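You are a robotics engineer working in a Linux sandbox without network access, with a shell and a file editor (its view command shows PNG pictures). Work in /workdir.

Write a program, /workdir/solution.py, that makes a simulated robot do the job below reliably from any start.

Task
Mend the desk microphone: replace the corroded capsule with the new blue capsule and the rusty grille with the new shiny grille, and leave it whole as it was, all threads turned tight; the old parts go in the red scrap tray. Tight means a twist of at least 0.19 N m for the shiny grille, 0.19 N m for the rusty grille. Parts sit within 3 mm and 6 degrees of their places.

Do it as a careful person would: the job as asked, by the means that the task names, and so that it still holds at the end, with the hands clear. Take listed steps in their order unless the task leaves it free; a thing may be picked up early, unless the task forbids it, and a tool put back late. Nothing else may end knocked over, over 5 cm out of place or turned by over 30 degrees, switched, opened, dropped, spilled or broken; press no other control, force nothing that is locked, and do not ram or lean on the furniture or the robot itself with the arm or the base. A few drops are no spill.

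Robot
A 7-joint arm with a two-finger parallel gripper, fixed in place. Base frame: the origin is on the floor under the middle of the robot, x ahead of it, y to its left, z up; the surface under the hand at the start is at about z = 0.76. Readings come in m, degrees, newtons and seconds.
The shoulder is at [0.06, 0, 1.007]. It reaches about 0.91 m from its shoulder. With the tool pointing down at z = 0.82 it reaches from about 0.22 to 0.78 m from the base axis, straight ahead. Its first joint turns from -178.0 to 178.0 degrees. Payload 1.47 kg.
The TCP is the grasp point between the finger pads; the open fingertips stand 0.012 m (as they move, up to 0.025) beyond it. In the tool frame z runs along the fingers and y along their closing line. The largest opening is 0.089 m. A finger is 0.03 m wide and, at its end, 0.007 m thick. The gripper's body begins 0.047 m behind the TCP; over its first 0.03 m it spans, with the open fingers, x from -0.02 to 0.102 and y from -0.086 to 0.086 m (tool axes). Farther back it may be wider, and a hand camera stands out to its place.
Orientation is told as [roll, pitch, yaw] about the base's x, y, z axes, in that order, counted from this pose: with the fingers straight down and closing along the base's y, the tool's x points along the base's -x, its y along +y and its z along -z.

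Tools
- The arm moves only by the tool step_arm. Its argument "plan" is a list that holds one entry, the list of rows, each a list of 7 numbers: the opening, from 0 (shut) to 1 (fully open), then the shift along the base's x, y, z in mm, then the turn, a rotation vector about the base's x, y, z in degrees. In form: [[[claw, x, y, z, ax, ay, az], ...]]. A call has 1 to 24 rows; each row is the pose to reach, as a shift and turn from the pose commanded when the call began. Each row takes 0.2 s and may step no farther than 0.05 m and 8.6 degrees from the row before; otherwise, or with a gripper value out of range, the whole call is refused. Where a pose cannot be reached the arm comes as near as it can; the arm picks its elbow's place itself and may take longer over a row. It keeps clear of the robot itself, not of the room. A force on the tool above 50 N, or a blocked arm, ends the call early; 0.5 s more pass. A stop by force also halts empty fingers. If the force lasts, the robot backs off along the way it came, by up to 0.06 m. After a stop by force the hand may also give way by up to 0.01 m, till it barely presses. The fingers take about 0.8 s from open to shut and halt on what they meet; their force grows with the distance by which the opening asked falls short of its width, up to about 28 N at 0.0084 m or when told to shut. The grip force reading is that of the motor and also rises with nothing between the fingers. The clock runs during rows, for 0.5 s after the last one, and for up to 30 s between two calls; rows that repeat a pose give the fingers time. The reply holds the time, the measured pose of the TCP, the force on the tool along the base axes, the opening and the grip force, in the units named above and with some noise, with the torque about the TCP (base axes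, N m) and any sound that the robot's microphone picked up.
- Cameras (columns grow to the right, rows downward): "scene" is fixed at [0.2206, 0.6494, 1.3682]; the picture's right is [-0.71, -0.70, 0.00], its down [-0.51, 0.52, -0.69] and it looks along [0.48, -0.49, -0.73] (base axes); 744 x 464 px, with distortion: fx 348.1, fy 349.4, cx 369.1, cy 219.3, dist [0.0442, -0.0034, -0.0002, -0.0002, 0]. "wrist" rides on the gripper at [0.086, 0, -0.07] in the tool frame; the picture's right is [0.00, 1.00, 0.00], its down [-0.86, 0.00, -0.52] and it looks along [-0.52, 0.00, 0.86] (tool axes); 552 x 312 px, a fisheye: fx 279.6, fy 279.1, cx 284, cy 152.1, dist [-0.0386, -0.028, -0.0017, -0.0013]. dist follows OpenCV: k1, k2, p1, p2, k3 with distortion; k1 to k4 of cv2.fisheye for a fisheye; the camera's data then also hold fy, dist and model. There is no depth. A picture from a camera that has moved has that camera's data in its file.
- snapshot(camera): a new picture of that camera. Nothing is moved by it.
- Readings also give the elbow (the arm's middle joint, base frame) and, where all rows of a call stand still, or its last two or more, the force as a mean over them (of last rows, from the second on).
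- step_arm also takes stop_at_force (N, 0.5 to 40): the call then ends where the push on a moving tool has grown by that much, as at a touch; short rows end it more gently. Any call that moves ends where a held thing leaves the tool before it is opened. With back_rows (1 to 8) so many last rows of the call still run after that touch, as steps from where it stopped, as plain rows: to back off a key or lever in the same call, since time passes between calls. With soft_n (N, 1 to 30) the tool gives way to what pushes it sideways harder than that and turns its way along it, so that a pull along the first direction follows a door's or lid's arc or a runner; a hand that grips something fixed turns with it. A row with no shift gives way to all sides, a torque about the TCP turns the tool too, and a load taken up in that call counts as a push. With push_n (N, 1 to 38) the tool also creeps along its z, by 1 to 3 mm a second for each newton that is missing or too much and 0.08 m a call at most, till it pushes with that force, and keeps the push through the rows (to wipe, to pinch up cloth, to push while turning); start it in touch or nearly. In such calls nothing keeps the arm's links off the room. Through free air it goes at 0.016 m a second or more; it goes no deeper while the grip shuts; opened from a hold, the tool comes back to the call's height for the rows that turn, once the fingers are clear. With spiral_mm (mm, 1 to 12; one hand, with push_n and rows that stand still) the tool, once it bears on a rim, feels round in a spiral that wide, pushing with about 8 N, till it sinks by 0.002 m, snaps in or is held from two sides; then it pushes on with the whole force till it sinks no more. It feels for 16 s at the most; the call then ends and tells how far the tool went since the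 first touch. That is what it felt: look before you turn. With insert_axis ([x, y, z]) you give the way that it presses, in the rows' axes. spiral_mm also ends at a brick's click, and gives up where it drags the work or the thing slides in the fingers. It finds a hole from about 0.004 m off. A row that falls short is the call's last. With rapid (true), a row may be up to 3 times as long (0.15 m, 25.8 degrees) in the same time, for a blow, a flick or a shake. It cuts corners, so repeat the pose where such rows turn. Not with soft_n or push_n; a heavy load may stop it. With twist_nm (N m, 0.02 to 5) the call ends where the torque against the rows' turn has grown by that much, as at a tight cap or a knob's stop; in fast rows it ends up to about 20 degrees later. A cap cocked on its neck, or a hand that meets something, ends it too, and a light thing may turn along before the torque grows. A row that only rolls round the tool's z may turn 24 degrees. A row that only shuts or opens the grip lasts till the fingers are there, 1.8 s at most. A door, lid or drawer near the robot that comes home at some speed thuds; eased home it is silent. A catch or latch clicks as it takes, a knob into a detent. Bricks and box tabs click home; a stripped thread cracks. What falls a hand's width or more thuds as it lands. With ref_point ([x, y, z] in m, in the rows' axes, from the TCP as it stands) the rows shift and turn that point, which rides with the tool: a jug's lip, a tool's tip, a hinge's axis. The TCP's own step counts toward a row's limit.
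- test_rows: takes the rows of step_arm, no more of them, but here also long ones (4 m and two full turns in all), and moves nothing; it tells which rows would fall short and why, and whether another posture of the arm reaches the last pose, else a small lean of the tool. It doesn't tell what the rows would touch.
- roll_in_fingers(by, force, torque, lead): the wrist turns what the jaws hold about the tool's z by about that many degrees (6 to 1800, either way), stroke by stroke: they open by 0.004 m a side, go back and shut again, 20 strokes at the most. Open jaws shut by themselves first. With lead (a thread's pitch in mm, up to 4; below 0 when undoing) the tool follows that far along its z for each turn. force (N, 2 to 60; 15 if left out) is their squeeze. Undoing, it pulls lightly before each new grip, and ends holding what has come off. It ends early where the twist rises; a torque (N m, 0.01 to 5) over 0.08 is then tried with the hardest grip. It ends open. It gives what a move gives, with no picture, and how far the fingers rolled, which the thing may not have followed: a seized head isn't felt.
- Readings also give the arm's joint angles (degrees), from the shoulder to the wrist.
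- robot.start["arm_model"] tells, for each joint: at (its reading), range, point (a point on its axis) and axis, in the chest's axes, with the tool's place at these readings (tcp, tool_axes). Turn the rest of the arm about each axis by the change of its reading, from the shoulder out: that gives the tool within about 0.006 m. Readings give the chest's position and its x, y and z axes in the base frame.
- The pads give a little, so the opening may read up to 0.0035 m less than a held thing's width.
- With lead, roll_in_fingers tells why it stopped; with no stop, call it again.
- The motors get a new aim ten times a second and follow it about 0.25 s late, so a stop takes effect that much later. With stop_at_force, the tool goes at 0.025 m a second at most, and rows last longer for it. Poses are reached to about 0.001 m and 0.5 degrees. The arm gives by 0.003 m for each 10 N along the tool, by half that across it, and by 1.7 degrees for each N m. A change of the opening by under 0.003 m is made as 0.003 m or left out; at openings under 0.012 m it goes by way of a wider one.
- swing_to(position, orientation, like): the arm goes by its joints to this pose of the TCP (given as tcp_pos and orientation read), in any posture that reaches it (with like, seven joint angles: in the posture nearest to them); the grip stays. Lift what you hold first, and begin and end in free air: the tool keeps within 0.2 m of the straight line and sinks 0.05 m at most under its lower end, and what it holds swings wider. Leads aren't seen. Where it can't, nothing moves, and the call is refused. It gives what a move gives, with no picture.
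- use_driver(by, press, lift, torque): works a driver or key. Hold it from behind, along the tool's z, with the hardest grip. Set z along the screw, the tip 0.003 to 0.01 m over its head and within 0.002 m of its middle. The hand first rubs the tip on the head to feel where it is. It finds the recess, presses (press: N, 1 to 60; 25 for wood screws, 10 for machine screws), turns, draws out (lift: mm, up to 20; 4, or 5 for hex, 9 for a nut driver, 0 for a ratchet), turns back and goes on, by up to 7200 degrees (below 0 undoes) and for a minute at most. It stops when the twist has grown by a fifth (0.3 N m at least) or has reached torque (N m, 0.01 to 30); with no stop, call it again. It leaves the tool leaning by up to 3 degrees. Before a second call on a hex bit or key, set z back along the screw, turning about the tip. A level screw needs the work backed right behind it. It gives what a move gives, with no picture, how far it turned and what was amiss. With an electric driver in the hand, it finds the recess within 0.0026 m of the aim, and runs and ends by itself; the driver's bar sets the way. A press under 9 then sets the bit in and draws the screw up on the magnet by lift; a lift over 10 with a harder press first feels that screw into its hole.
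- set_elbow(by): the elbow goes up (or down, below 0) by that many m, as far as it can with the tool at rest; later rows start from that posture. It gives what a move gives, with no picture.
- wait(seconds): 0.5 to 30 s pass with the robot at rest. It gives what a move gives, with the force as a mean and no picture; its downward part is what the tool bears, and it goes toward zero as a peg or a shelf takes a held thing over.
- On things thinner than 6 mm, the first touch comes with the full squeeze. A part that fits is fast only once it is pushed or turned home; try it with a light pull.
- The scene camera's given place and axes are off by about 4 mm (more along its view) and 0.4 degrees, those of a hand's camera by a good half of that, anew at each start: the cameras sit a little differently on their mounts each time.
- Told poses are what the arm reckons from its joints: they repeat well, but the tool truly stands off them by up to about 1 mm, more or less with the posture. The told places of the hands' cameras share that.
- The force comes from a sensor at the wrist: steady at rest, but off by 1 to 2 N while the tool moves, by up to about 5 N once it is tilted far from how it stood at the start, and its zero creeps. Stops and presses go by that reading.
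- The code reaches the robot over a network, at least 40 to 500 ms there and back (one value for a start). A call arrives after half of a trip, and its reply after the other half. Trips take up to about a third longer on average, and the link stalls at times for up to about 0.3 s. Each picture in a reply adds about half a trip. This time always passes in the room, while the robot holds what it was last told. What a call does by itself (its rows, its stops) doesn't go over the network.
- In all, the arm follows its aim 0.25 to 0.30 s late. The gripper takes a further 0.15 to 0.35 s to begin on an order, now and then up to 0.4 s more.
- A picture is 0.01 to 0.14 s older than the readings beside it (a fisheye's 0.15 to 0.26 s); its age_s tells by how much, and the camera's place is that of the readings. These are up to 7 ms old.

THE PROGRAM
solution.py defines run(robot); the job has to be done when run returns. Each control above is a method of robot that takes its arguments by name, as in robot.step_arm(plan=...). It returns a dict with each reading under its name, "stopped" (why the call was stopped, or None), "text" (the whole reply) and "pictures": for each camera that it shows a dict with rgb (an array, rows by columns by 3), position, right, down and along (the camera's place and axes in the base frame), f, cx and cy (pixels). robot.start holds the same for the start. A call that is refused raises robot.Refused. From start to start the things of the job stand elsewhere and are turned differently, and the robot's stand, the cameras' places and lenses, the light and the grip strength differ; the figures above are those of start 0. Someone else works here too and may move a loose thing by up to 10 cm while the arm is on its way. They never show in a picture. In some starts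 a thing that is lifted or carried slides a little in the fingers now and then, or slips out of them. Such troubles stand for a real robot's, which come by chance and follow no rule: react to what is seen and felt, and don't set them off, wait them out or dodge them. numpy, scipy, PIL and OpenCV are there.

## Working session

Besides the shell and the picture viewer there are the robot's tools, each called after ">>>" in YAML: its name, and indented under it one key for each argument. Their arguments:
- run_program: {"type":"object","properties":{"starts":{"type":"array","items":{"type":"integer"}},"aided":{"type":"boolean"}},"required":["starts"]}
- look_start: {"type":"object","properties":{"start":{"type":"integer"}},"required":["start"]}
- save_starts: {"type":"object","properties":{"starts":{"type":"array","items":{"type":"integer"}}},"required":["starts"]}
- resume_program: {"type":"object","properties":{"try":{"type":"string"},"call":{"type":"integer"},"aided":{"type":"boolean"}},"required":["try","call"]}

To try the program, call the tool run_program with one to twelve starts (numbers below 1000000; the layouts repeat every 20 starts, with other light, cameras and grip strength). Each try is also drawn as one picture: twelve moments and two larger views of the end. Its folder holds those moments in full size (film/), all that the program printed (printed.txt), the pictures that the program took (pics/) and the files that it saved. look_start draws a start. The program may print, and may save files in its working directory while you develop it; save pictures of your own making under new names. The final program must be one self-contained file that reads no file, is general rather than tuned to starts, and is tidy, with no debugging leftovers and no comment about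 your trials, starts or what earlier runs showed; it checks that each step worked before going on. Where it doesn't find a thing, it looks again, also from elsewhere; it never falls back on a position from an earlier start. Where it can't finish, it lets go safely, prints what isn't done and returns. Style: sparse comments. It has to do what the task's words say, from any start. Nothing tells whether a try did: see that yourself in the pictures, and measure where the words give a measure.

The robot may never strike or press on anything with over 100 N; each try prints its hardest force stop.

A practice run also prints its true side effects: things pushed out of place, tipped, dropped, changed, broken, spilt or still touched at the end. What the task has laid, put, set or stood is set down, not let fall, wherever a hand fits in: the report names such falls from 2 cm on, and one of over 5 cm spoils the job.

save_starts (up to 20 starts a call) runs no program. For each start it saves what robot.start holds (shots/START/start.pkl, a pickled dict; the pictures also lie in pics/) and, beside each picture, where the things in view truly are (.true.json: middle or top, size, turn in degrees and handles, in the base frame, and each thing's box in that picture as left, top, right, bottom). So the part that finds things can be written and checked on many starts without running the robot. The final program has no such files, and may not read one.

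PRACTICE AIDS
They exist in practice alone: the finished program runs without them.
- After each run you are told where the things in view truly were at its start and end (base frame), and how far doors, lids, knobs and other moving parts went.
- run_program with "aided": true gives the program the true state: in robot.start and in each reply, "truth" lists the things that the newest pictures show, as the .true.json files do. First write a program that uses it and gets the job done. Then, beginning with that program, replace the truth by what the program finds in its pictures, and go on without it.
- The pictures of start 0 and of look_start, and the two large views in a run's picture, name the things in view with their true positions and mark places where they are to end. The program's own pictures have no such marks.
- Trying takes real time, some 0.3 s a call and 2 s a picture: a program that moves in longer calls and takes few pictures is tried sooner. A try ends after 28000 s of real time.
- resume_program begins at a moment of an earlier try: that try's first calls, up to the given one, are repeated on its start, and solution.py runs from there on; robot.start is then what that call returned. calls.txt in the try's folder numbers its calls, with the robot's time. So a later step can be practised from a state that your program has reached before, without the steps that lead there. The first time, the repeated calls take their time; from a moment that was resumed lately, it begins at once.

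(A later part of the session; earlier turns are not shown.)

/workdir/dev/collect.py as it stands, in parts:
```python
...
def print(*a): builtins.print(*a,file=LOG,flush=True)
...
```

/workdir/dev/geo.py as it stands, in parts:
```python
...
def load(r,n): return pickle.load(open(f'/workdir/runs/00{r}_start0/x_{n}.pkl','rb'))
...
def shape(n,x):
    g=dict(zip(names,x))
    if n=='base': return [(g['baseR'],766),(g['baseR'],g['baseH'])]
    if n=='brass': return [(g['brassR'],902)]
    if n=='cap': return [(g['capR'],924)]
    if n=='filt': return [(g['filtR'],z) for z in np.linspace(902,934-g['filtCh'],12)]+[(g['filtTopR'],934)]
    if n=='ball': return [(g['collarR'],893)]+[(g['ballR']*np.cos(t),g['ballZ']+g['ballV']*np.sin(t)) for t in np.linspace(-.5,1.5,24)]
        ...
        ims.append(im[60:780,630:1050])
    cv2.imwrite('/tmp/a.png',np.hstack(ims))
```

>>> run_program:
  starts: [12]
  aided: true

```text
start 12: the program ran to its end; ended at 1 s after 9 calls; force stops 0; side effects: none; picture: runs/013_start12/film.png
truly, at the start (base frame, m): blue capsule middle [0.278, 0.596, 0.781], turned -45.0 degrees; shiny grille middle [0.344, 0.649, 0.794], turned -45.0 degrees; rusty grille middle [0.447, 0.518, 0.922], turned -45.0 degrees; mic scrap top [0.558, 0.4, 0.769], turned -45.0 degrees; desk microphone middle [0.447, 0.518, 0.833], turned -45.0 degrees
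truly, at the end (base frame, m): blue capsule middle [0.278, 0.596, 0.781], turned -45.0 degrees; shiny grille middle [0.344, 0.649, 0.794], turned -45.0 degrees; rusty grille middle [0.447, 0.518, 0.922], turned -45.0 degrees; mic scrap top [0.558, 0.4, 0.769], turned -45.0 degrees; desk microphone middle [0.447, 0.518, 0.833], turned -45.0 degrees
p_z': [0.766, 0.796]}, {'name': 'shiny grille', 'centre': [0.344, 0.649, 0.794], 'size': [0.055, 0.055, 0.058], 'yaw': -45.0, 'tilt': 0, 'foot_top_z': [0.765, 0.823]}, {'name': 'rusty grille', 'centre': [0.447, 0.518, 0.922], 'size': [0.055, 0.055, 0.058], 'yaw': -45.0, 'tilt': 0, 'foot_top_z': [0.893, 0.951]}, {'name': 'mic scrap', 'top': [0.558, 0.4, 0.769], 'size': [0.109, 0.119], 'yaw': -45.0}, {'name': 'desk microphone', 'centre': [0.447, 0.518, 0.833], 'size': [0.12, 0.12, 0.137], 'yaw': -45.0, 'tilt': 0, 'foot_top_z': [0.765, 0.902]}]}
[0.446, 0.518, 1.05] {'stopped': None, 'text': 'every row is in reach', 'every row is in reach': '', 'truth': [{'name': 'blue capsule', 'centre': [0.278, 0.596, 0.781], 'size': [0.024, 0.024, 0.03], 'yaw': -45.0, 'tilt': 0, 'foot_top_z': [0.766, 0.796]}, {'name': 'shiny grille', 'centre': [0.344, 0.649, 0.794], 'size': [0.055, 0.055, 0.058], 'yaw': -45.0, 'tilt': 0, 'foot_top_z': [0.765, 0.823]}, {'name': 'rusty grille', 'centre': [0.447, 0.518, 0.922], 'size': [0.055, 0.055, 0.058], 'yaw': -45.0, 'tilt': 0, 'foot_top_z': [0.893, 0.951]}, {'name': 'mic scrap', 'top': [0.558, 0.4, 0.769], 'size': [0.109, 0.119], 'yaw': -45.0}, {'name': 'desk microphone', 'centre': [0.447, 0.518, 0.833], 'size': [0.12, 0.12, 0.137], 'yaw': -45.0, 'tilt': 0, 'foot_top_z': [0.765, 0.902]}]}
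[0.446, 0.518, 1.1] {'stopped': None, 'text': 'would fall short: row 2 (row 2: the arm is stretched; short by 0.016 m and 0.0 degrees; no clear posture reaches the last pose from here; it does with the tool turned by [11.0, -11.0, 0.0] degrees about the base axes)', 'would fall short': 'row 2 (row 2: the arm is stretched; short by 0.016 m and 0.0 degrees; no clear posture reaches the last pose from here; it does with the tool turned by [11.0, -11.0, 0.0] degrees about the base axes)', 'truth': [{'name': 'blue capsule', 'centre': [0.278, 0.596, 0.781], 'size': [0.024, 0.024, 0.03], 'yaw': -45.0, 'tilt': 0, 'foot_top_z': [0.766, 0.796]}, {'name': 'shiny grille', 'centre': [0.344, 0.649, 0.794], 'size': [0.055, 0.055, 0.058], 'yaw': -45.0, 'tilt': 0, 'foot_top_z': [0.765, 0.823]}, {'name': 'rusty grille', 'centre': [0.447, 0.518, 0.922], 'size': [0.055, 0.055, 0.058], 'yaw': -45.0, 'tilt': 0, 'foot_top_z': [0.893, 0.951]}, {'name': 'mic scrap', 'top': [0.558, 0.4, 0.769], 'size': [0.109, 0.119], 'yaw': -45.0}, {'name': 'desk microphone', 'centre': [0.447, 0.518, 0.833], 'size': [0.12, 0.12, 0.137], 'yaw': -45.0, 'tilt': 0, 'foot_top_z': [0.765, 0.902]}]}
```

```bash
cd /workdir && cut -c1-330 runs/013_start12/printed.txt | tail -9; head -1 runs/013_start12/printed.txt
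```

```text
[0.344, 0.649, 1.0] {'stopped': None, 'text': 'would fall short: row 2 (row 2: the arm is stretched; short by 0.038 m and 0.0 degrees; no clear posture reaches the last pose from here; it does with the tool turned by [30.0, 0.0, 0.0] degrees about the base axes)', 'would fall short': 'row 2 (row 2: the arm is stretched; short by
[0.344, 0.649, 0.95] {'stopped': None, 'text': 'would fall short: row 2 (row 2: the arm is stretched; short by 0.017 m and 0.0 degrees; no clear posture reaches the last pose from here; it does with the tool turned by [15.0, 0.0, 0.0] degrees about the base axes)', 'would fall short': 'row 2 (row 2: the arm is stretched; short b
[0.344, 0.649, 0.9] {'stopped': None, 'text': 'every row is in reach', 'every row is in reach': '', 'truth': [{'name': 'blue capsule', 'centre': [0.278, 0.596, 0.781], 'size': [0.024, 0.024, 0.03], 'yaw': -45.0, 'tilt': 0, 'foot_top_z': [0.766, 0.796]}, {'name': 'shiny grille', 'centre': [0.344, 0.649, 0.794], 'size': [0.055, 0.
[0.344, 0.649, 0.854] {'stopped': None, 'text': 'every row is in reach', 'every row is in reach': '', 'truth': [{'name': 'blue capsule', 'centre': [0.278, 0.596, 0.781], 'size': [0.024, 0.024, 0.03], 'yaw': -45.0, 'tilt': 0, 'foot_top_z': [0.766, 0.796]}, {'name': 'shiny grille', 'centre': [0.344, 0.649, 0.794], 'size': [0.055, 
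[0.344, 0.649, 0.794] {'stopped': None, 'text': 'every row is in reach', 'every row is in reach': '', 'truth': [{'name': 'blue capsule', 'centre': [0.278, 0.596, 0.781], 'size': [0.024, 0.024, 0.03], 'yaw': -45.0, 'tilt': 0, 'foot_top_z': [0.766, 0.796]}, {'name': 'shiny grille', 'centre': [0.344, 0.649, 0.794], 'size': [0.055, 
[0.39, 0.7, 0.86] {'stopped': None, 'text': 'would fall short: row 2 (row 2: the arm is stretched; short by 0.084 m and 0.0 degrees; no clear posture reaches the last pose from here; it does with the tool turned by [30.0, 0.0, 0.0] degrees about the base axes)', 'would fall short': 'row 2 (row 2: the arm is stretched; short by 0
[0.39, 0.7, 0.794] {'stopped': None, 'text': 'would fall short: row 2 (row 2: the arm is stretched; short by 0.08 m and 0.0 degrees; no clear posture reaches the last pose from here; it does with the tool turned by [30.0, 0.0, 0.0] degrees about the base axes)', 'would fall short': 'row 2 (row 2: the arm is stretched; short by 0
[0.446, 0.518, 1.05] {'stopped': None, 'text': 'every row is in reach', 'every row is in reach': '', 'truth': [{'name': 'blue capsule', 'centre': [0.278, 0.596, 0.781], 'size': [0.024, 0.024, 0.03], 'yaw': -45.0, 'tilt': 0, 'foot_top_z': [0.766, 0.796]}, {'name': 'shiny grille', 'centre': [0.344, 0.649, 0.794], 'size': [0.055, 0
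[0.446, 0.518, 1.1] {'stopped': None, 'text': 'would fall short: row 2 (row 2: the arm is stretched; short by 0.016 m and 0.0 degrees; no clear posture reaches the last pose from here; it does with the tool turned by [11.0, -11.0, 0.0] degrees about the base axes)', 'would fall short': 'row 2 (row 2: the arm is stretched; short 
{'stopped': None, 'clock': 0.0, 'tcp_pos': [0.1605, 0.3228, 1.0886], 'orientation': [0.0, 0.0, 0.1], 'wrist_force': [0.0, 0.0, 0.0], 'wrist_torque': [0.0, 0.0, 0.0], 'width': 0.0888, 'finger_force': 0.1, 'joint angles': [70.6, -27.0, 1.5, 122.6, 0.7, 84.4, -108.1], 'elbow': [0.0299, -0.081, 1.2918], 'chest position': [0.0001, -0.0001, 1.0071], 'chest axes': [[1.0, 0.0004, 0.0], [-0.0004, 1.0, 0.0], [0.0, 0.0, 1.0]], 'arm_model': {'at': [70.62, -27.04, 1.54, 122.61, 0.7, 84.44, -108.12], 'range': [[-175.0, 175.0], [-116.0, 118.0], [-175.0, 175.0], [-3.0, 181.0], [-175.0, 175.0], [-95.0, 178.0], [-175.0, 175.0]], 'point': [[0.06, 0.0, 0.0], [0.06, 0.0, 0.0], [0.0158, -0.1256, 0.261], [0.03, -0.0811, 0.2848], [0.1372, 0.2504, 0.3287], [0.1372, 0.2504, 0.3287], [0.1608, 0.3226, 0.2316]], 'axis': [[0.0, 0.0, 1.0], [-0.9433, 0.3319, 0.0], [-0.1508, -0.4288, 0.8907], [-0.9509, 0.3091, -0.0122], [0.3088, 0.9461, -0.0972], [-0.9506, 0.3103, 0.0], [-0.0001, -0.0004, -1.0]], 'slides': [False, False, False, False, False, False, False], 'tcp': [0.1608, 0.3226, 0.0818], 'tool_axes': [[-1.0, -0.0007, 0.0001], [-0.0007, 1.0, -0.0004], [-0.0001, -0.0004, -1.0]]}}
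```

```bash
cd /workdir && cat > dev/data.py <<'EOF'
import pickle,glob,json,numpy as np,cv2
RUNS=['012_start%d'%i for i in(2,3,4,5,6,7,8,9,12,14,16,17)]+['011_start1']
def pics(r): return pickle.load(open(f'/workdir/runs/{r}/pics.pkl','rb'))
def truth(p): return {t['name']:t for t in p['truth']}
def shot(n):
    s=pickle.load(open(f'/workdir/shots/{n}/start.pkl','rb')); T={}
    for f in glob.glob(f'/workdir/shots/{n}/pics/*.true.json'):
        d=json.load(open(f))
        for t in (d if isinstance(d,list) else d.get('things',d)): T[t['name']]=t
    return s,T
def sheet(ims,cols,out='/tmp/a.png',sc=1,labels=None):
    ims=[cv2.resize(np.ascontiguousarray(i[...,::-1] if i.ndim==3 else np.dstack([i]*3)),None,fx=sc,fy=sc,interpolation=cv2.INTER_CUBIC if sc>1 else cv2.INTER_AREA) for i in ims]
    if labels:
        for i,l in zip(ims,labels): cv2.putText(i,str(l),(3,14),0,0.5,(0,255,255),1)
    h=max(i.shape[0] for i in ims); w=max(i.shape[1] for i in ims)
    ims=[cv2.copyMakeBorder(i,0,h-i.shape[0],0,w-i.shape[1],0) for i in ims]
    while len(ims)%cols: ims.append(np.zeros_like(ims[0]))
    cv2.imwrite(out,np.vstack([np.hstack(ims[i:i+cols]) for i in range(0,len(ims),cols)]))
EOF
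cd dev && python - <<'EOF'
from data import *
ims=[];L=[]
for r in RUNS[:9]:
    P={p['name']:p for p in pics(r)}; ims.append(P['over2']['rgb']); L.append(r)
sheet(ims,3,labels=L)
P=pics(RUNS[0]); print([p['name'] for p in P])
sheet([p['rgb'] for p in P[:36]],6,'/tmp/b.png',0.55,[p['name'] for p in P])
EOF
```

```text
['over', 'cal0', 'cal1', 'cal2', 'cal3', 'rusty_grip', 'rusty_lift', 'rusty_over', 'rusty_put', 'filter_hover', 'filter_grip', 'filter_lift', 'filter_over', 'filter_put', 'bare', 'old_hover', 'old_grip', 'old_lift', 'old_over', 'old_put', 'over2', 'sock0', 'sock1', 'blue_hover', 'blue_grip', 'blue_lift', 'blue_over', 'blue_put', 'filter2_hover', 'filter2_grip', 'filter2_lift', 'filter2_over', 'filter2_put', 'shiny_hover', 'shiny_grip', 'shiny_lift', 'shiny_over', 'shiny_on', 'shiny_snug', 'done', 'over3']
```

View /tmp/a.png

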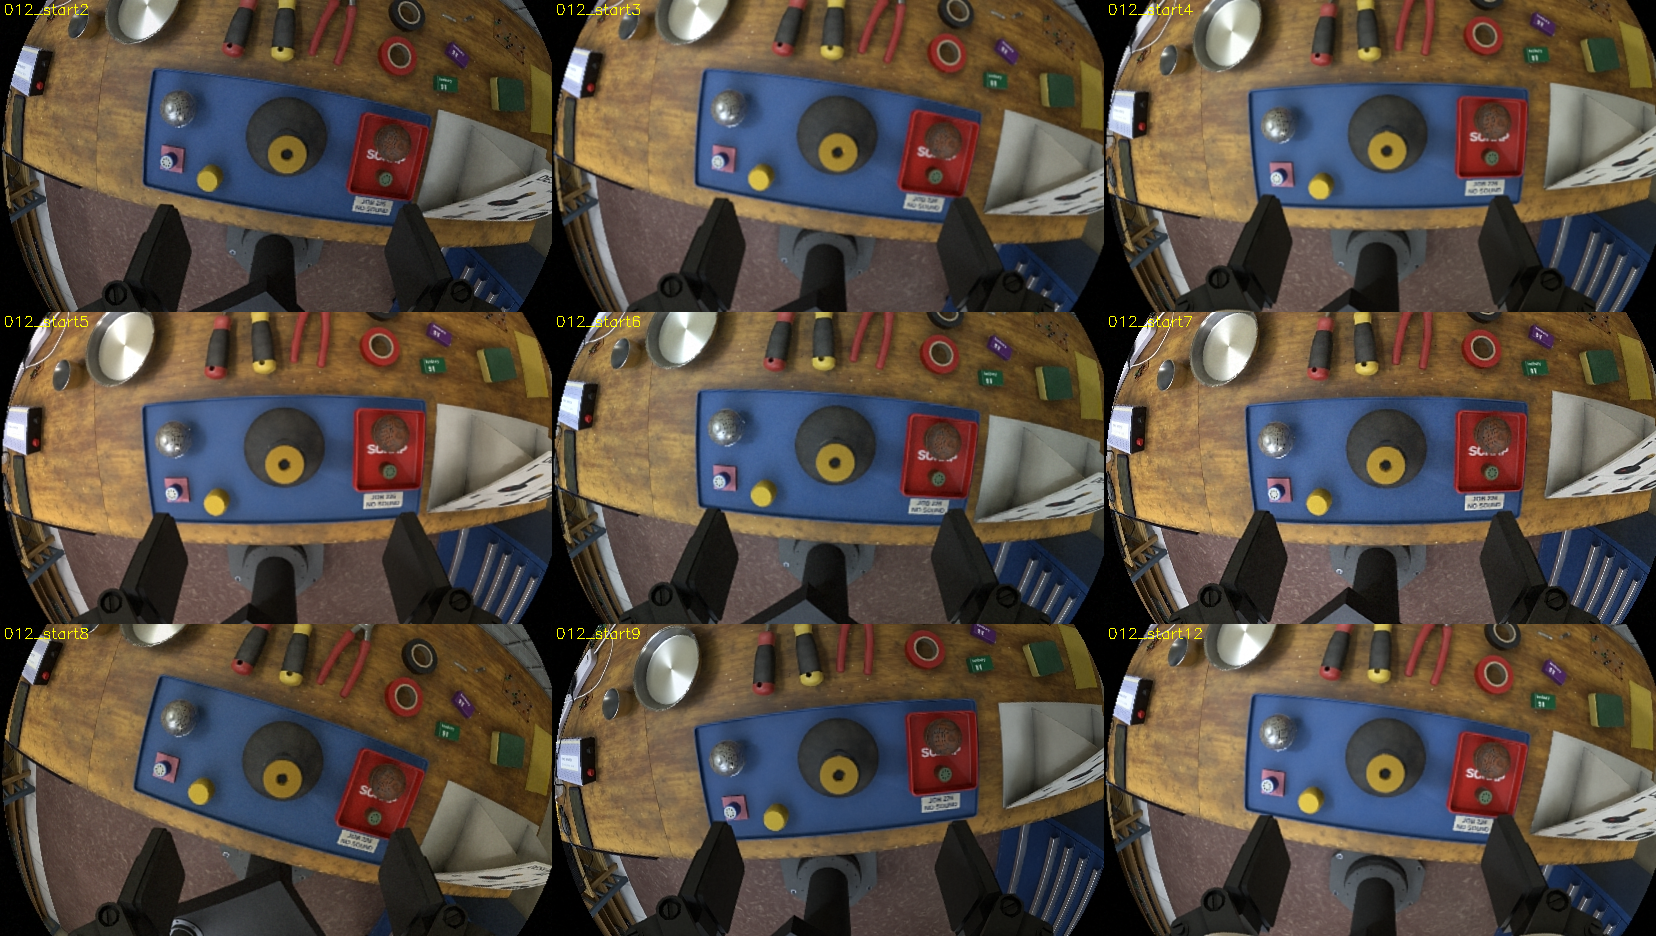

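View /tmp/b.png

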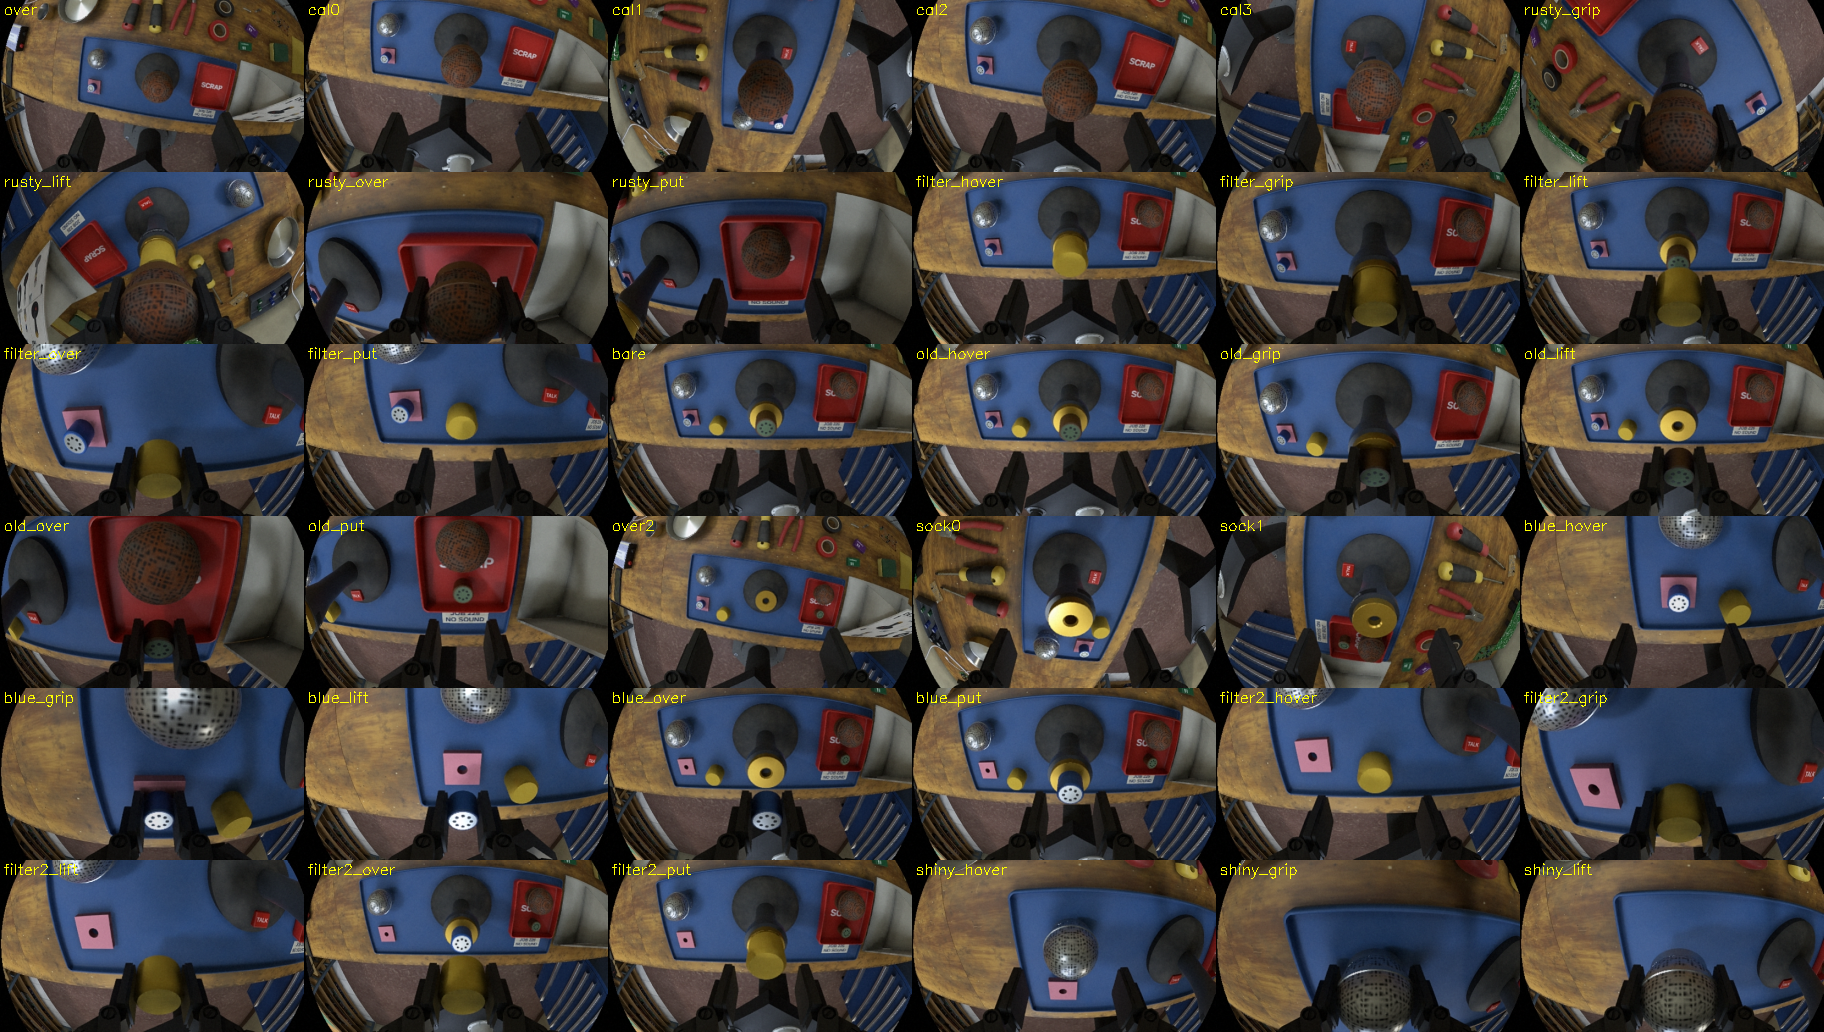

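```bash
cd /workdir/dev && python - <<'EOF'
from data import *
ims=[];L=[]
for n in range(20):
    s,T=shot(n); ims.append(s['pictures']['scene']['rgb']); L.append(n); print(n,s['tcp_pos'],s['joint angles'],s['pictures']['scene'].get('model'),s['pictures']['scene']['rgb'].shape)
sheet(ims,5,sc=0.5,labels=L)
EOF
```

```text
0 [0.39, 0.3349, 1.1369] [42.7, 0.1, 2.7, 88.8, 0.1, 91.0, -134.8] radial (464, 744, 3)
1 [0.087, 0.4451, 1.1821] [86.0, -2.0, 0.5, 83.5, 0.0, 98.5, -93.5] radial (464, 744, 3)
2 [0.471, 0.2513, 1.1314] [22.3, 2.3, 9.5, 87.2, -0.4, 90.5, -148.3] radial (464, 744, 3)
3 [0.1777, 0.3435, 1.0947] [71.1, -22.1, 0.0, 117.8, 0.0, 84.3, -108.9] radial (464, 744, 3)
4 [0.0669, 0.4349, 1.1098] [88.7, -7.9, 0.4, 102.1, 0.0, 85.7, -90.9] radial (464, 744, 3)
5 [0.366, 0.0974, 1.1249] [73.0, -39.4, -35.1, 116.8, -21.3, 96.6, -138.2] radial (464, 744, 3)
6 [0.3311, 0.3234, 1.173] [48.9, -7.4, 1.0, 90.9, 0.1, 96.4, -130.1] radial (464, 744, 3)
7 [0.3168, 0.2506, 1.1513] [44.1, -20.6, 0.1, 107.1, 0.1, 93.5, -135.8] radial (464, 744, 3)
8 [-0.0696, 0.4639, 1.0954] [104.1, 1.0, 1.5, 94.7, 0.0, 84.3, -74.5] radial (464, 744, 3)
9 [0.3844, 0.0744, 1.0877] [75.1, -42.9, -41.0, 121.9, -26.5, 92.7, -138.8] radial (464, 744, 3)
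10 [0.287, 0.1434, 1.1752] [59.8, -37.6, -15.3, 113.3, -9.6, 103.1, -134.7] radial (464, 744, 3)
11 [0.2974, 0.3096, 1.1759] [51.5, -13.4, 0.8, 96.4, 0.2, 96.9, -127.7] radial (464, 744, 3)
12 [0.1605, 0.3228, 1.0886] [70.6, -27.0, 1.5, 122.6, 0.7, 84.4, -108.1] radial (464, 744, 3)
13 [0.052, 0.522, 1.1066] [89.3, 9.7, 1.8, 82.2, -0.3, 88.1, -89.0] radial (464, 744, 3)
14 [0.3965, 0.3579, 1.1002] [46.8, 2.9, 0.0, 91.6, 0.0, 85.4, -133.3] radial (464, 744, 3)
15 [0.3893, 0.0435, 1.1495] [68.9, -37.8, -38.1, 110.1, -22.5, 100.5, -147.3] radial (464, 744, 3)
16 [0.2907, 0.3599, 1.1814] [56.3, -5.8, 1.0, 87.8, 0.1, 97.9, -122.8] radial (464, 744, 3)
17 [0.4544, 0.0896, 1.1386] [100.1, -38.4, -57.3, 100.0, -32.2, 101.1, -137.5] radial (464, 744, 3)
18 [0.386, 0.2099, 1.0923] [56.9, -18.7, -19.9, 114.0, -6.3, 83.7, -141.3] radial (464, 744, 3)
19 [0.1025, 0.4758, 1.0866] [84.1, -0.1, 0.8, 97.4, 0.0, 82.7, -95.1] radial (464, 744, 3)
```

View /tmp/a.png

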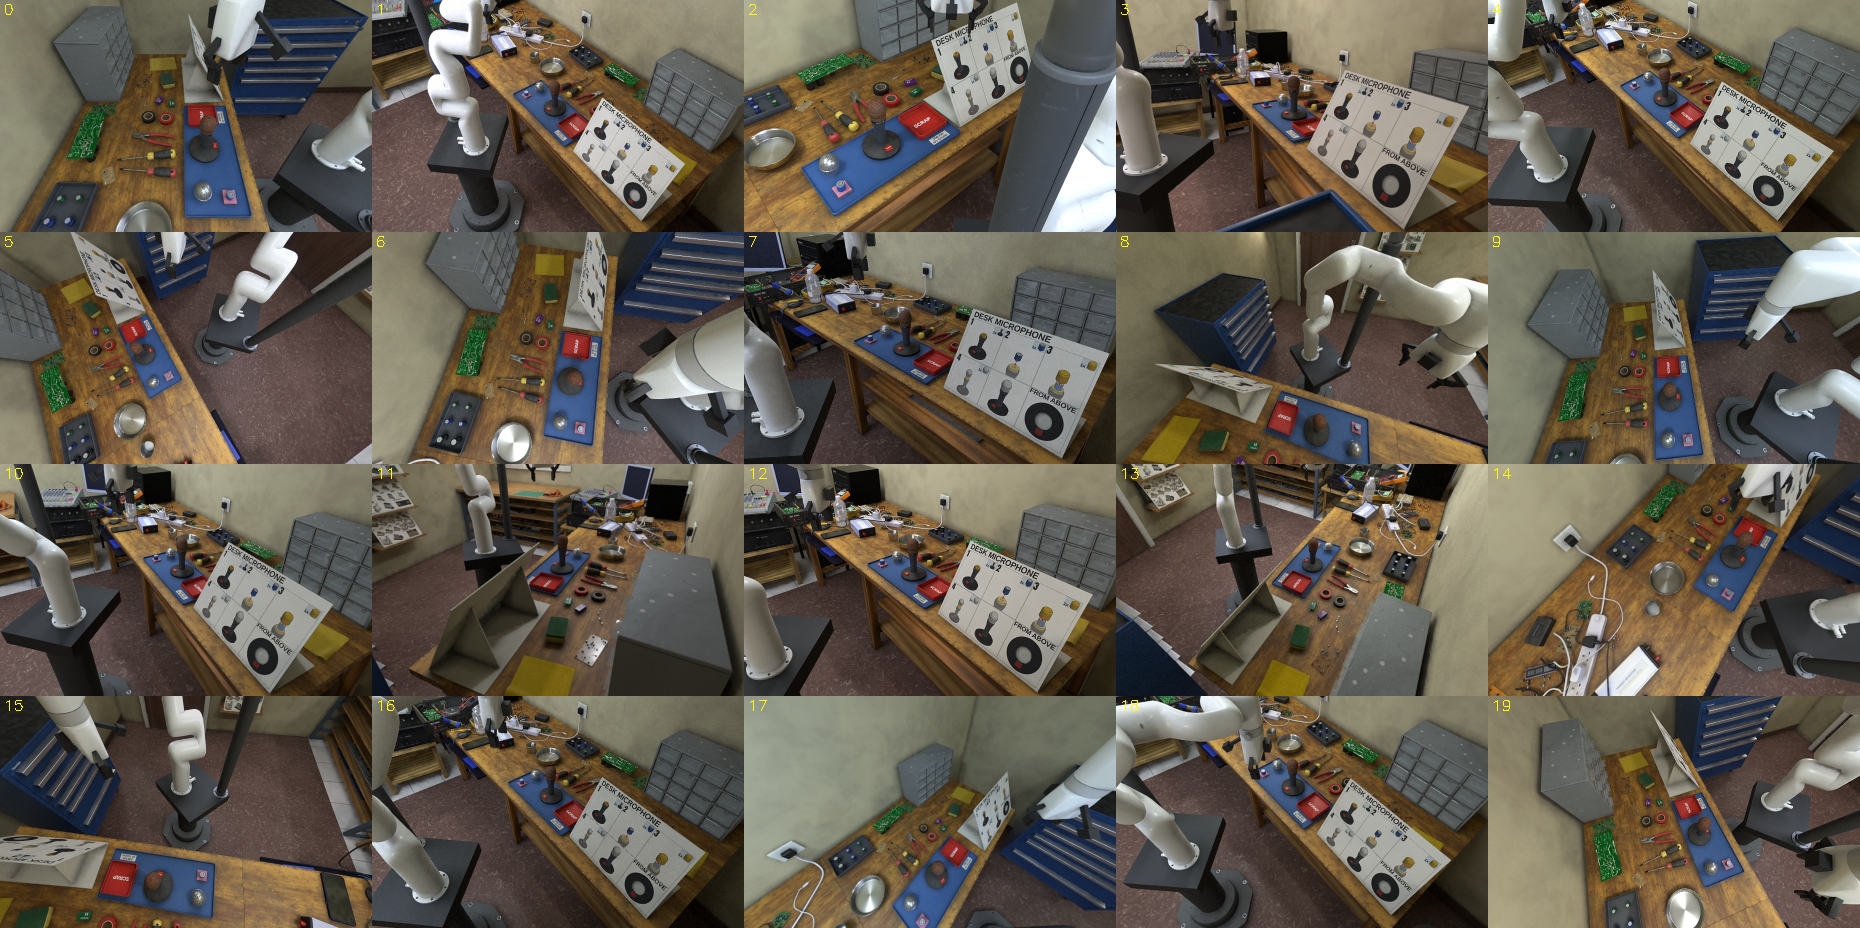

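```bash
cd /workdir/dev && python - <<'EOF'
from data import *
s,T=shot(3); a=s['pictures']['scene']['rgb'][120:464,370:720]
s,T=shot(7); b=s['pictures']['scene']['rgb'][120:464,390:740]
sheet([a,b],2,sc=2.2)
EOF
```

```text
(no output)
```

View /tmp/a.png

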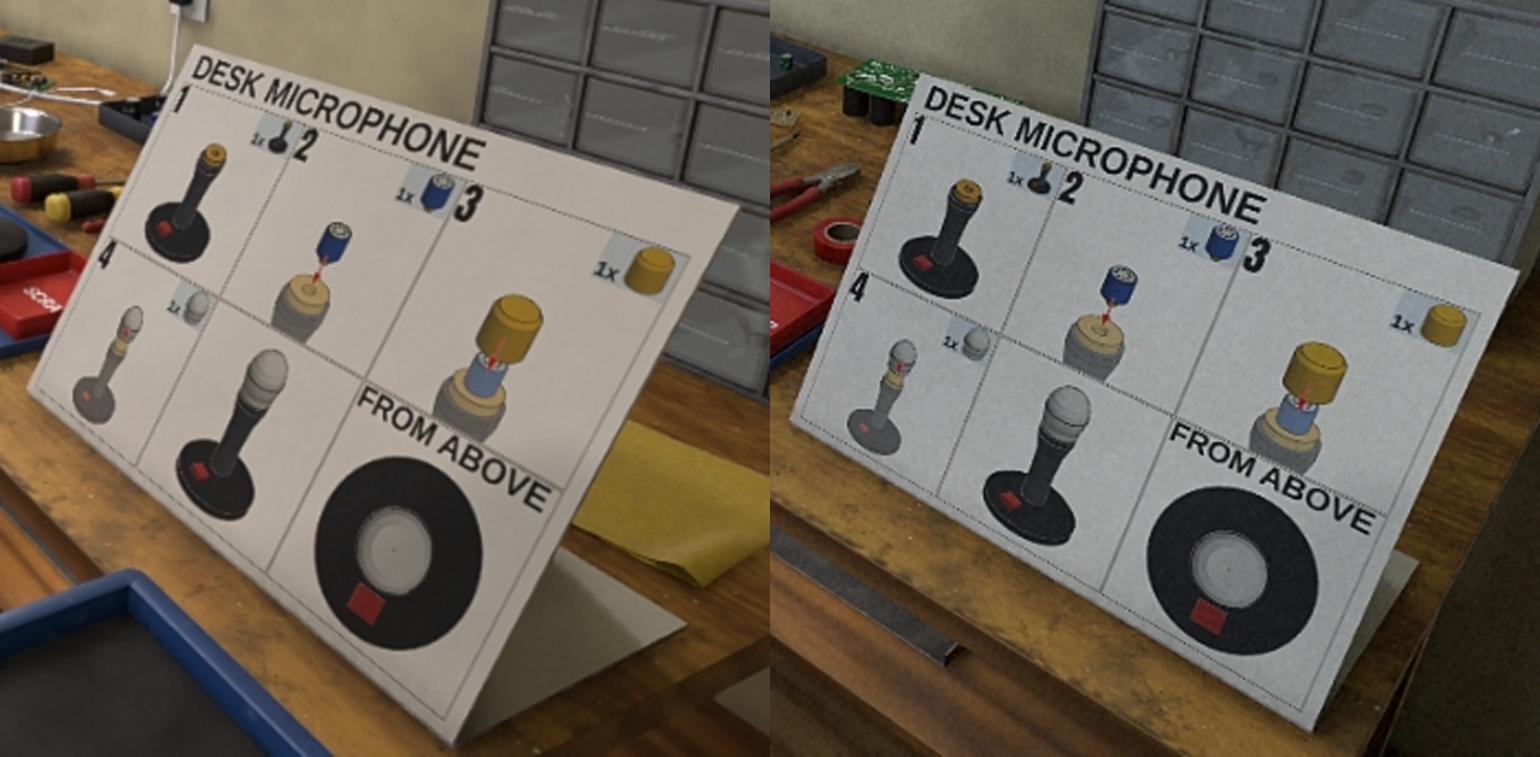

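```bash
cd /workdir/dev && cat > stat.py.txt <<'EOF'
EOF
rm stat.py.txt; python - <<'EOF'
from data import *
def proj(pic,P):
    A=np.array([pic['right'],pic['down'],pic['along']]); q=(P-pic['position'])@A.T
    r=np.hypot(q[:,0],q[:,1])+1e-12; t=np.arctan2(r,q[:,2]); k=pic['dist']
    if pic['model']=='radial': t=np.tan(t); k=[k[0],k[1],0,0]
    td=t*(1+k[0]*t**2+k[1]*t**4+k[2]*t**6+k[3]*t**8)
    return np.c_[pic['f']*td*q[:,0]/r+pic['cx'],pic['fy']*td*q[:,1]/r+pic['cy']]
rng=np.random.default_rng(0)
def samp(p,c,z,r,r0=0):
    a=rng.uniform(0,6.3,200); q=np.sqrt(rng.uniform(r0**2,r*r,200))
    uv=proj(p,np.c_[c[0]+q*np.cos(a),c[1]+q*np.sin(a),np.full(200,z)]).round().astype(int)
    h=cv2.cvtColor(cv2.GaussianBlur(p['rgb'].astype(np.float32)/255,(0,0),1),cv2.COLOR_RGB2HSV)
    ok=(uv>=0).all(1)&(uv[:,0]<h.shape[1])&(uv[:,1]<h.shape[0]); return h[uv[ok,1],uv[ok,0]]
u=np.array([.7071,-.7071]); v=np.array([.7071,.7071]); S={}
def add(k,x): S.setdefault(k,[]).append(x)
for r in RUNS:
    P={p['name']:p for p in pics(r)}; p=P['over2']; T=truth(p); c=lambda n:np.array(T[n]['centre'][:2]); m=c('desk microphone')
    add('blue',samp(p,m-.1*u,.765,.02)); add('red',samp(P['over'],c('red scrap tray')+.03*v,.769,.02)); add('base',samp(p,m+.035*v,.777,.02)); add('rust',samp(P['over'],m,.922,.022))
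    add('shiny',samp(p,c('shiny grille'),.794,.022)); add('top',samp(p,c('blue capsule'),.796,.007)); add('filter',samp(p,c('pop filter'),.79,.011)); add('brass',samp(p,m,.902,.016,.01))
    add('wood',samp(p,m-.3*u,.762,.05)); add('old',samp(P['bare'],m,.924,.007)); add('tophover',samp(P['blue_hover'],truth(P['blue_hover'])['blue capsule']['centre'],.796,.007))
    add('oldtray',samp(p,c('corroded capsule'),.799,.007))
for n in range(20):
    s,T=shot(n); p=s['pictures']['scene']; m=np.array(T['rusty grille']['centre'][:2])
    add('s_blue',samp(p,m-.1*u-.07*v,.765,.015)); add('s_base',samp(p,m,.777,.045)); add('s_rust',samp(p,m,.922,.016))
for k,L in S.items():
    X=np.vstack(L); 
    if k in('red','rust','s_rust'): X[:,0]=(X[:,0]+180)%360-180
    M=np.array([np.median(x,0) for x in L if len(x)])
    print(k.ljust(9),*[f"{n} {np.percentile(X[:,i],[3,20,50,80,97]).round(2 if i else 0)}" for i,n in enumerate('HSV')],'| medS',M[:,1].min().round(2),M[:,1].max().round(2),'medV',M[:,2].min().round(2),M[:,2].max().round(2))
EOF
grep -h -m1 "force$" ../runs/012_start*/log.txt | cut -c1-110
```

```text
blue      H [216. 217. 218. 219. 219.] S [0.48 0.5  0.52 0.54 0.56] V [0.47 0.5  0.59 0.62 0.67] | medS 0.49 0.55 medV 0.47 0.67
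red       H [2. 2. 2. 3. 4.] S [0.7  0.72 0.74 0.75 0.79] V [0.48 0.55 0.62 0.72 0.77] | medS 0.71 0.79 medV 0.48 0.77
base      H [ 34.  43.  61. 106. 184.] S [0.03 0.04 0.07 0.12 0.17] V [0.15 0.18 0.21 0.24 0.26] | medS 0.04 0.15 medV 0.17 0.24
rust      H [18. 20. 21. 24. 28.] S [0.33 0.42 0.49 0.54 0.63] V [0.2  0.28 0.35 0.43 0.51] | medS 0.45 0.53 medV 0.29 0.44
shiny     H [ 27.  49. 147. 217. 253.] S [0.01 0.04 0.07 0.15 0.27] V [0.24 0.32 0.44 0.65 0.92] | medS 0.06 0.1 medV 0.34 0.5
top       H [ 67. 158. 194. 213. 228.] S [0.02 0.03 0.07 0.12 0.28] V [0.59 0.67 0.77 0.82 0.89] | medS 0.02 0.1 medV 0.65 0.87
filter    H [45. 47. 48. 50. 51.] S [0.64 0.66 0.67 0.69 0.71] V [0.57 0.7  0.84 0.88 0.99] | medS 0.65 0.7 medV 0.69 0.99
brass     H [41. 42. 44. 45. 46.] S [0.65 0.68 0.7  0.71 0.74] V [0.51 0.55 0.64 0.69 0.77] | medS 0.68 0.74 medV 0.53 0.75
wood      H [26. 29. 33. 36. 38.] S [0.34 0.39 0.44 0.48 0.53] V [0.47 0.54 0.61 0.7  0.78] | medS 0.39 0.5 medV 0.52 0.73
old       H [ 94. 105. 119. 131. 146.] S [0.15 0.17 0.19 0.21 0.24] V [0.27 0.36 0.41 0.49 0.53] | medS 0.17 0.23 medV 0.35 0.5
tophover  H [ 21. 137. 203. 215. 325.] S [0.   0.01 0.02 0.06 0.13] V [0.53 0.78 0.92 0.99 1.  ] | medS 0.0 0.1 medV 0.79 0.99
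oldtray   H [ 30.  81. 101. 116. 124.] S [0.19 0.2  0.21 0.24 0.33] V [0.26 0.3  0.34 0.38 0.44] | medS 0.19 0.26 medV 0.27 0.43
s_blue    H [216. 217. 218. 219. 243.] S [0.2  0.5  0.54 0.59 0.62] V [0.12 0.48 0.53 0.57 0.6 ] | medS 0.29 0.62 medV 0.16 0.6
s_base    H [  3.  24.  77. 213. 332.] S [0.01 0.03 0.08 0.22 0.56] V [0.11 0.16 0.21 0.27 0.47] | medS 0.02 0.34 medV 0.15 0.29
s_rust    H [18. 20. 21. 23. 26.] S [0.29 0.38 0.46 0.55 0.66] V [0.15 0.21 0.32 0.39 0.43] | medS 0.32 0.64 medV 0.15 0.41
[None] t=35.0 p=[0.4466, 0.5182, 0.9753] o=[-0.2, 0.0, 93.3] F=[0.1, -0.8, 0.9] M=[0.06, 0.05, 0.0] w=0.0 g=22
[None] t=38.6 p=[0.3756, 0.3061, 0.9758] o=[0.1, -0.2, 84.1] F=[0.1, -0.2, 0.2] M=[-0.01, 0.04, 0.0] w=0.0 g=2
[None] t=34.9 p=[0.4466, 0.5177, 0.9761] o=[0.0, -0.2, 93.2] F=[-0.1, 0.1, 0.2] M=[-0.03, 0.01, -0.01] w=0.0 g
[None] t=31.9 p=[0.3762, 0.4472, 0.9756] o=[-0.1, 0.1, 94.9] F=[-0.2, 0.1, 0.5] M=[-0.01, 0.0, 0.0] w=0.0 g=22
[None] t=30.7 p=[0.376, 0.4471, 0.9752] o=[0.1, 0.0, 94.7] F=[-0.3, -0.3, 0.7] M=[0.01, -0.03, 0.0] w=0.0 g=22
[None] t=35.9 p=[0.4115, 0.482, 0.9756] o=[-0.2, -0.1, 94.1] F=[-0.2, -0.3, 0.5] M=[0.03, -0.02, 0.0] w=0.0 g=
[None] t=32.4 p=[0.4823, 0.4124, 0.975] o=[-0.1, -0.2, 84.3] F=[-0.2, -0.1, 0.7] M=[-0.01, -0.02, 0.01] w=0.0 
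[None] t=32.7 p=[0.4819, 0.4116, 0.9759] o=[0.0, -0.2, 84.5] F=[0.0, -0.2, 0.6] M=[0.01, -0.01, -0.01] w=0.0 g
[None] t=35.9 p=[0.4111, 0.4123, 0.9756] o=[0.1, -0.2, 89.6] F=[-0.1, -0.6, 0.9] M=[0.06, 0.0, -0.02] w=0.0 g=
[None] t=34.6 p=[0.4473, 0.3762, 0.9751] o=[0.1, -0.1, 84.1] F=[0.1, -0.6, 0.9] M=[0.08, 0.03, 0.0] w=0.0 g=21
[None] t=33.6 p=[0.2699, 0.4123, 0.9753] o=[0.0, 0.1, 103.2] F=[-0.5, -0.3, 0.2] M=[-0.02, -0.04, 0.01] w=0.0 
[None] t=32.5 p=[0.5171, 0.3759, 0.9768] o=[0.0, -0.1, 79.5] F=[-0.4, -0.1, 0.5] M=[-0.01, -0.02, 0.0] w=0.0 g
```

```bash
cd /workdir/dev && python - <<'EOF'
from data import *
ims=[]
for r in (RUNS[0],RUNS[7]):
    P={p['name']:p for p in pics(r)}
    ims+=[P['shiny_hover']['rgb'][90:250,200:360],P['done']['rgb'][70:230,200:360],P['cal2']['rgb'][70:230,200:360],P['blue_hover']['rgb'][70:230,200:360]]
P={p['name']:p for p in pics(RUNS[1])}
ims+=[P[k]['rgb'][152:312,204:364] for k in('shiny_over','blue_over','filter2_over','old_lift')]
sheet(ims,4,sc=2.6)
EOF
```

```text
(no output)
```

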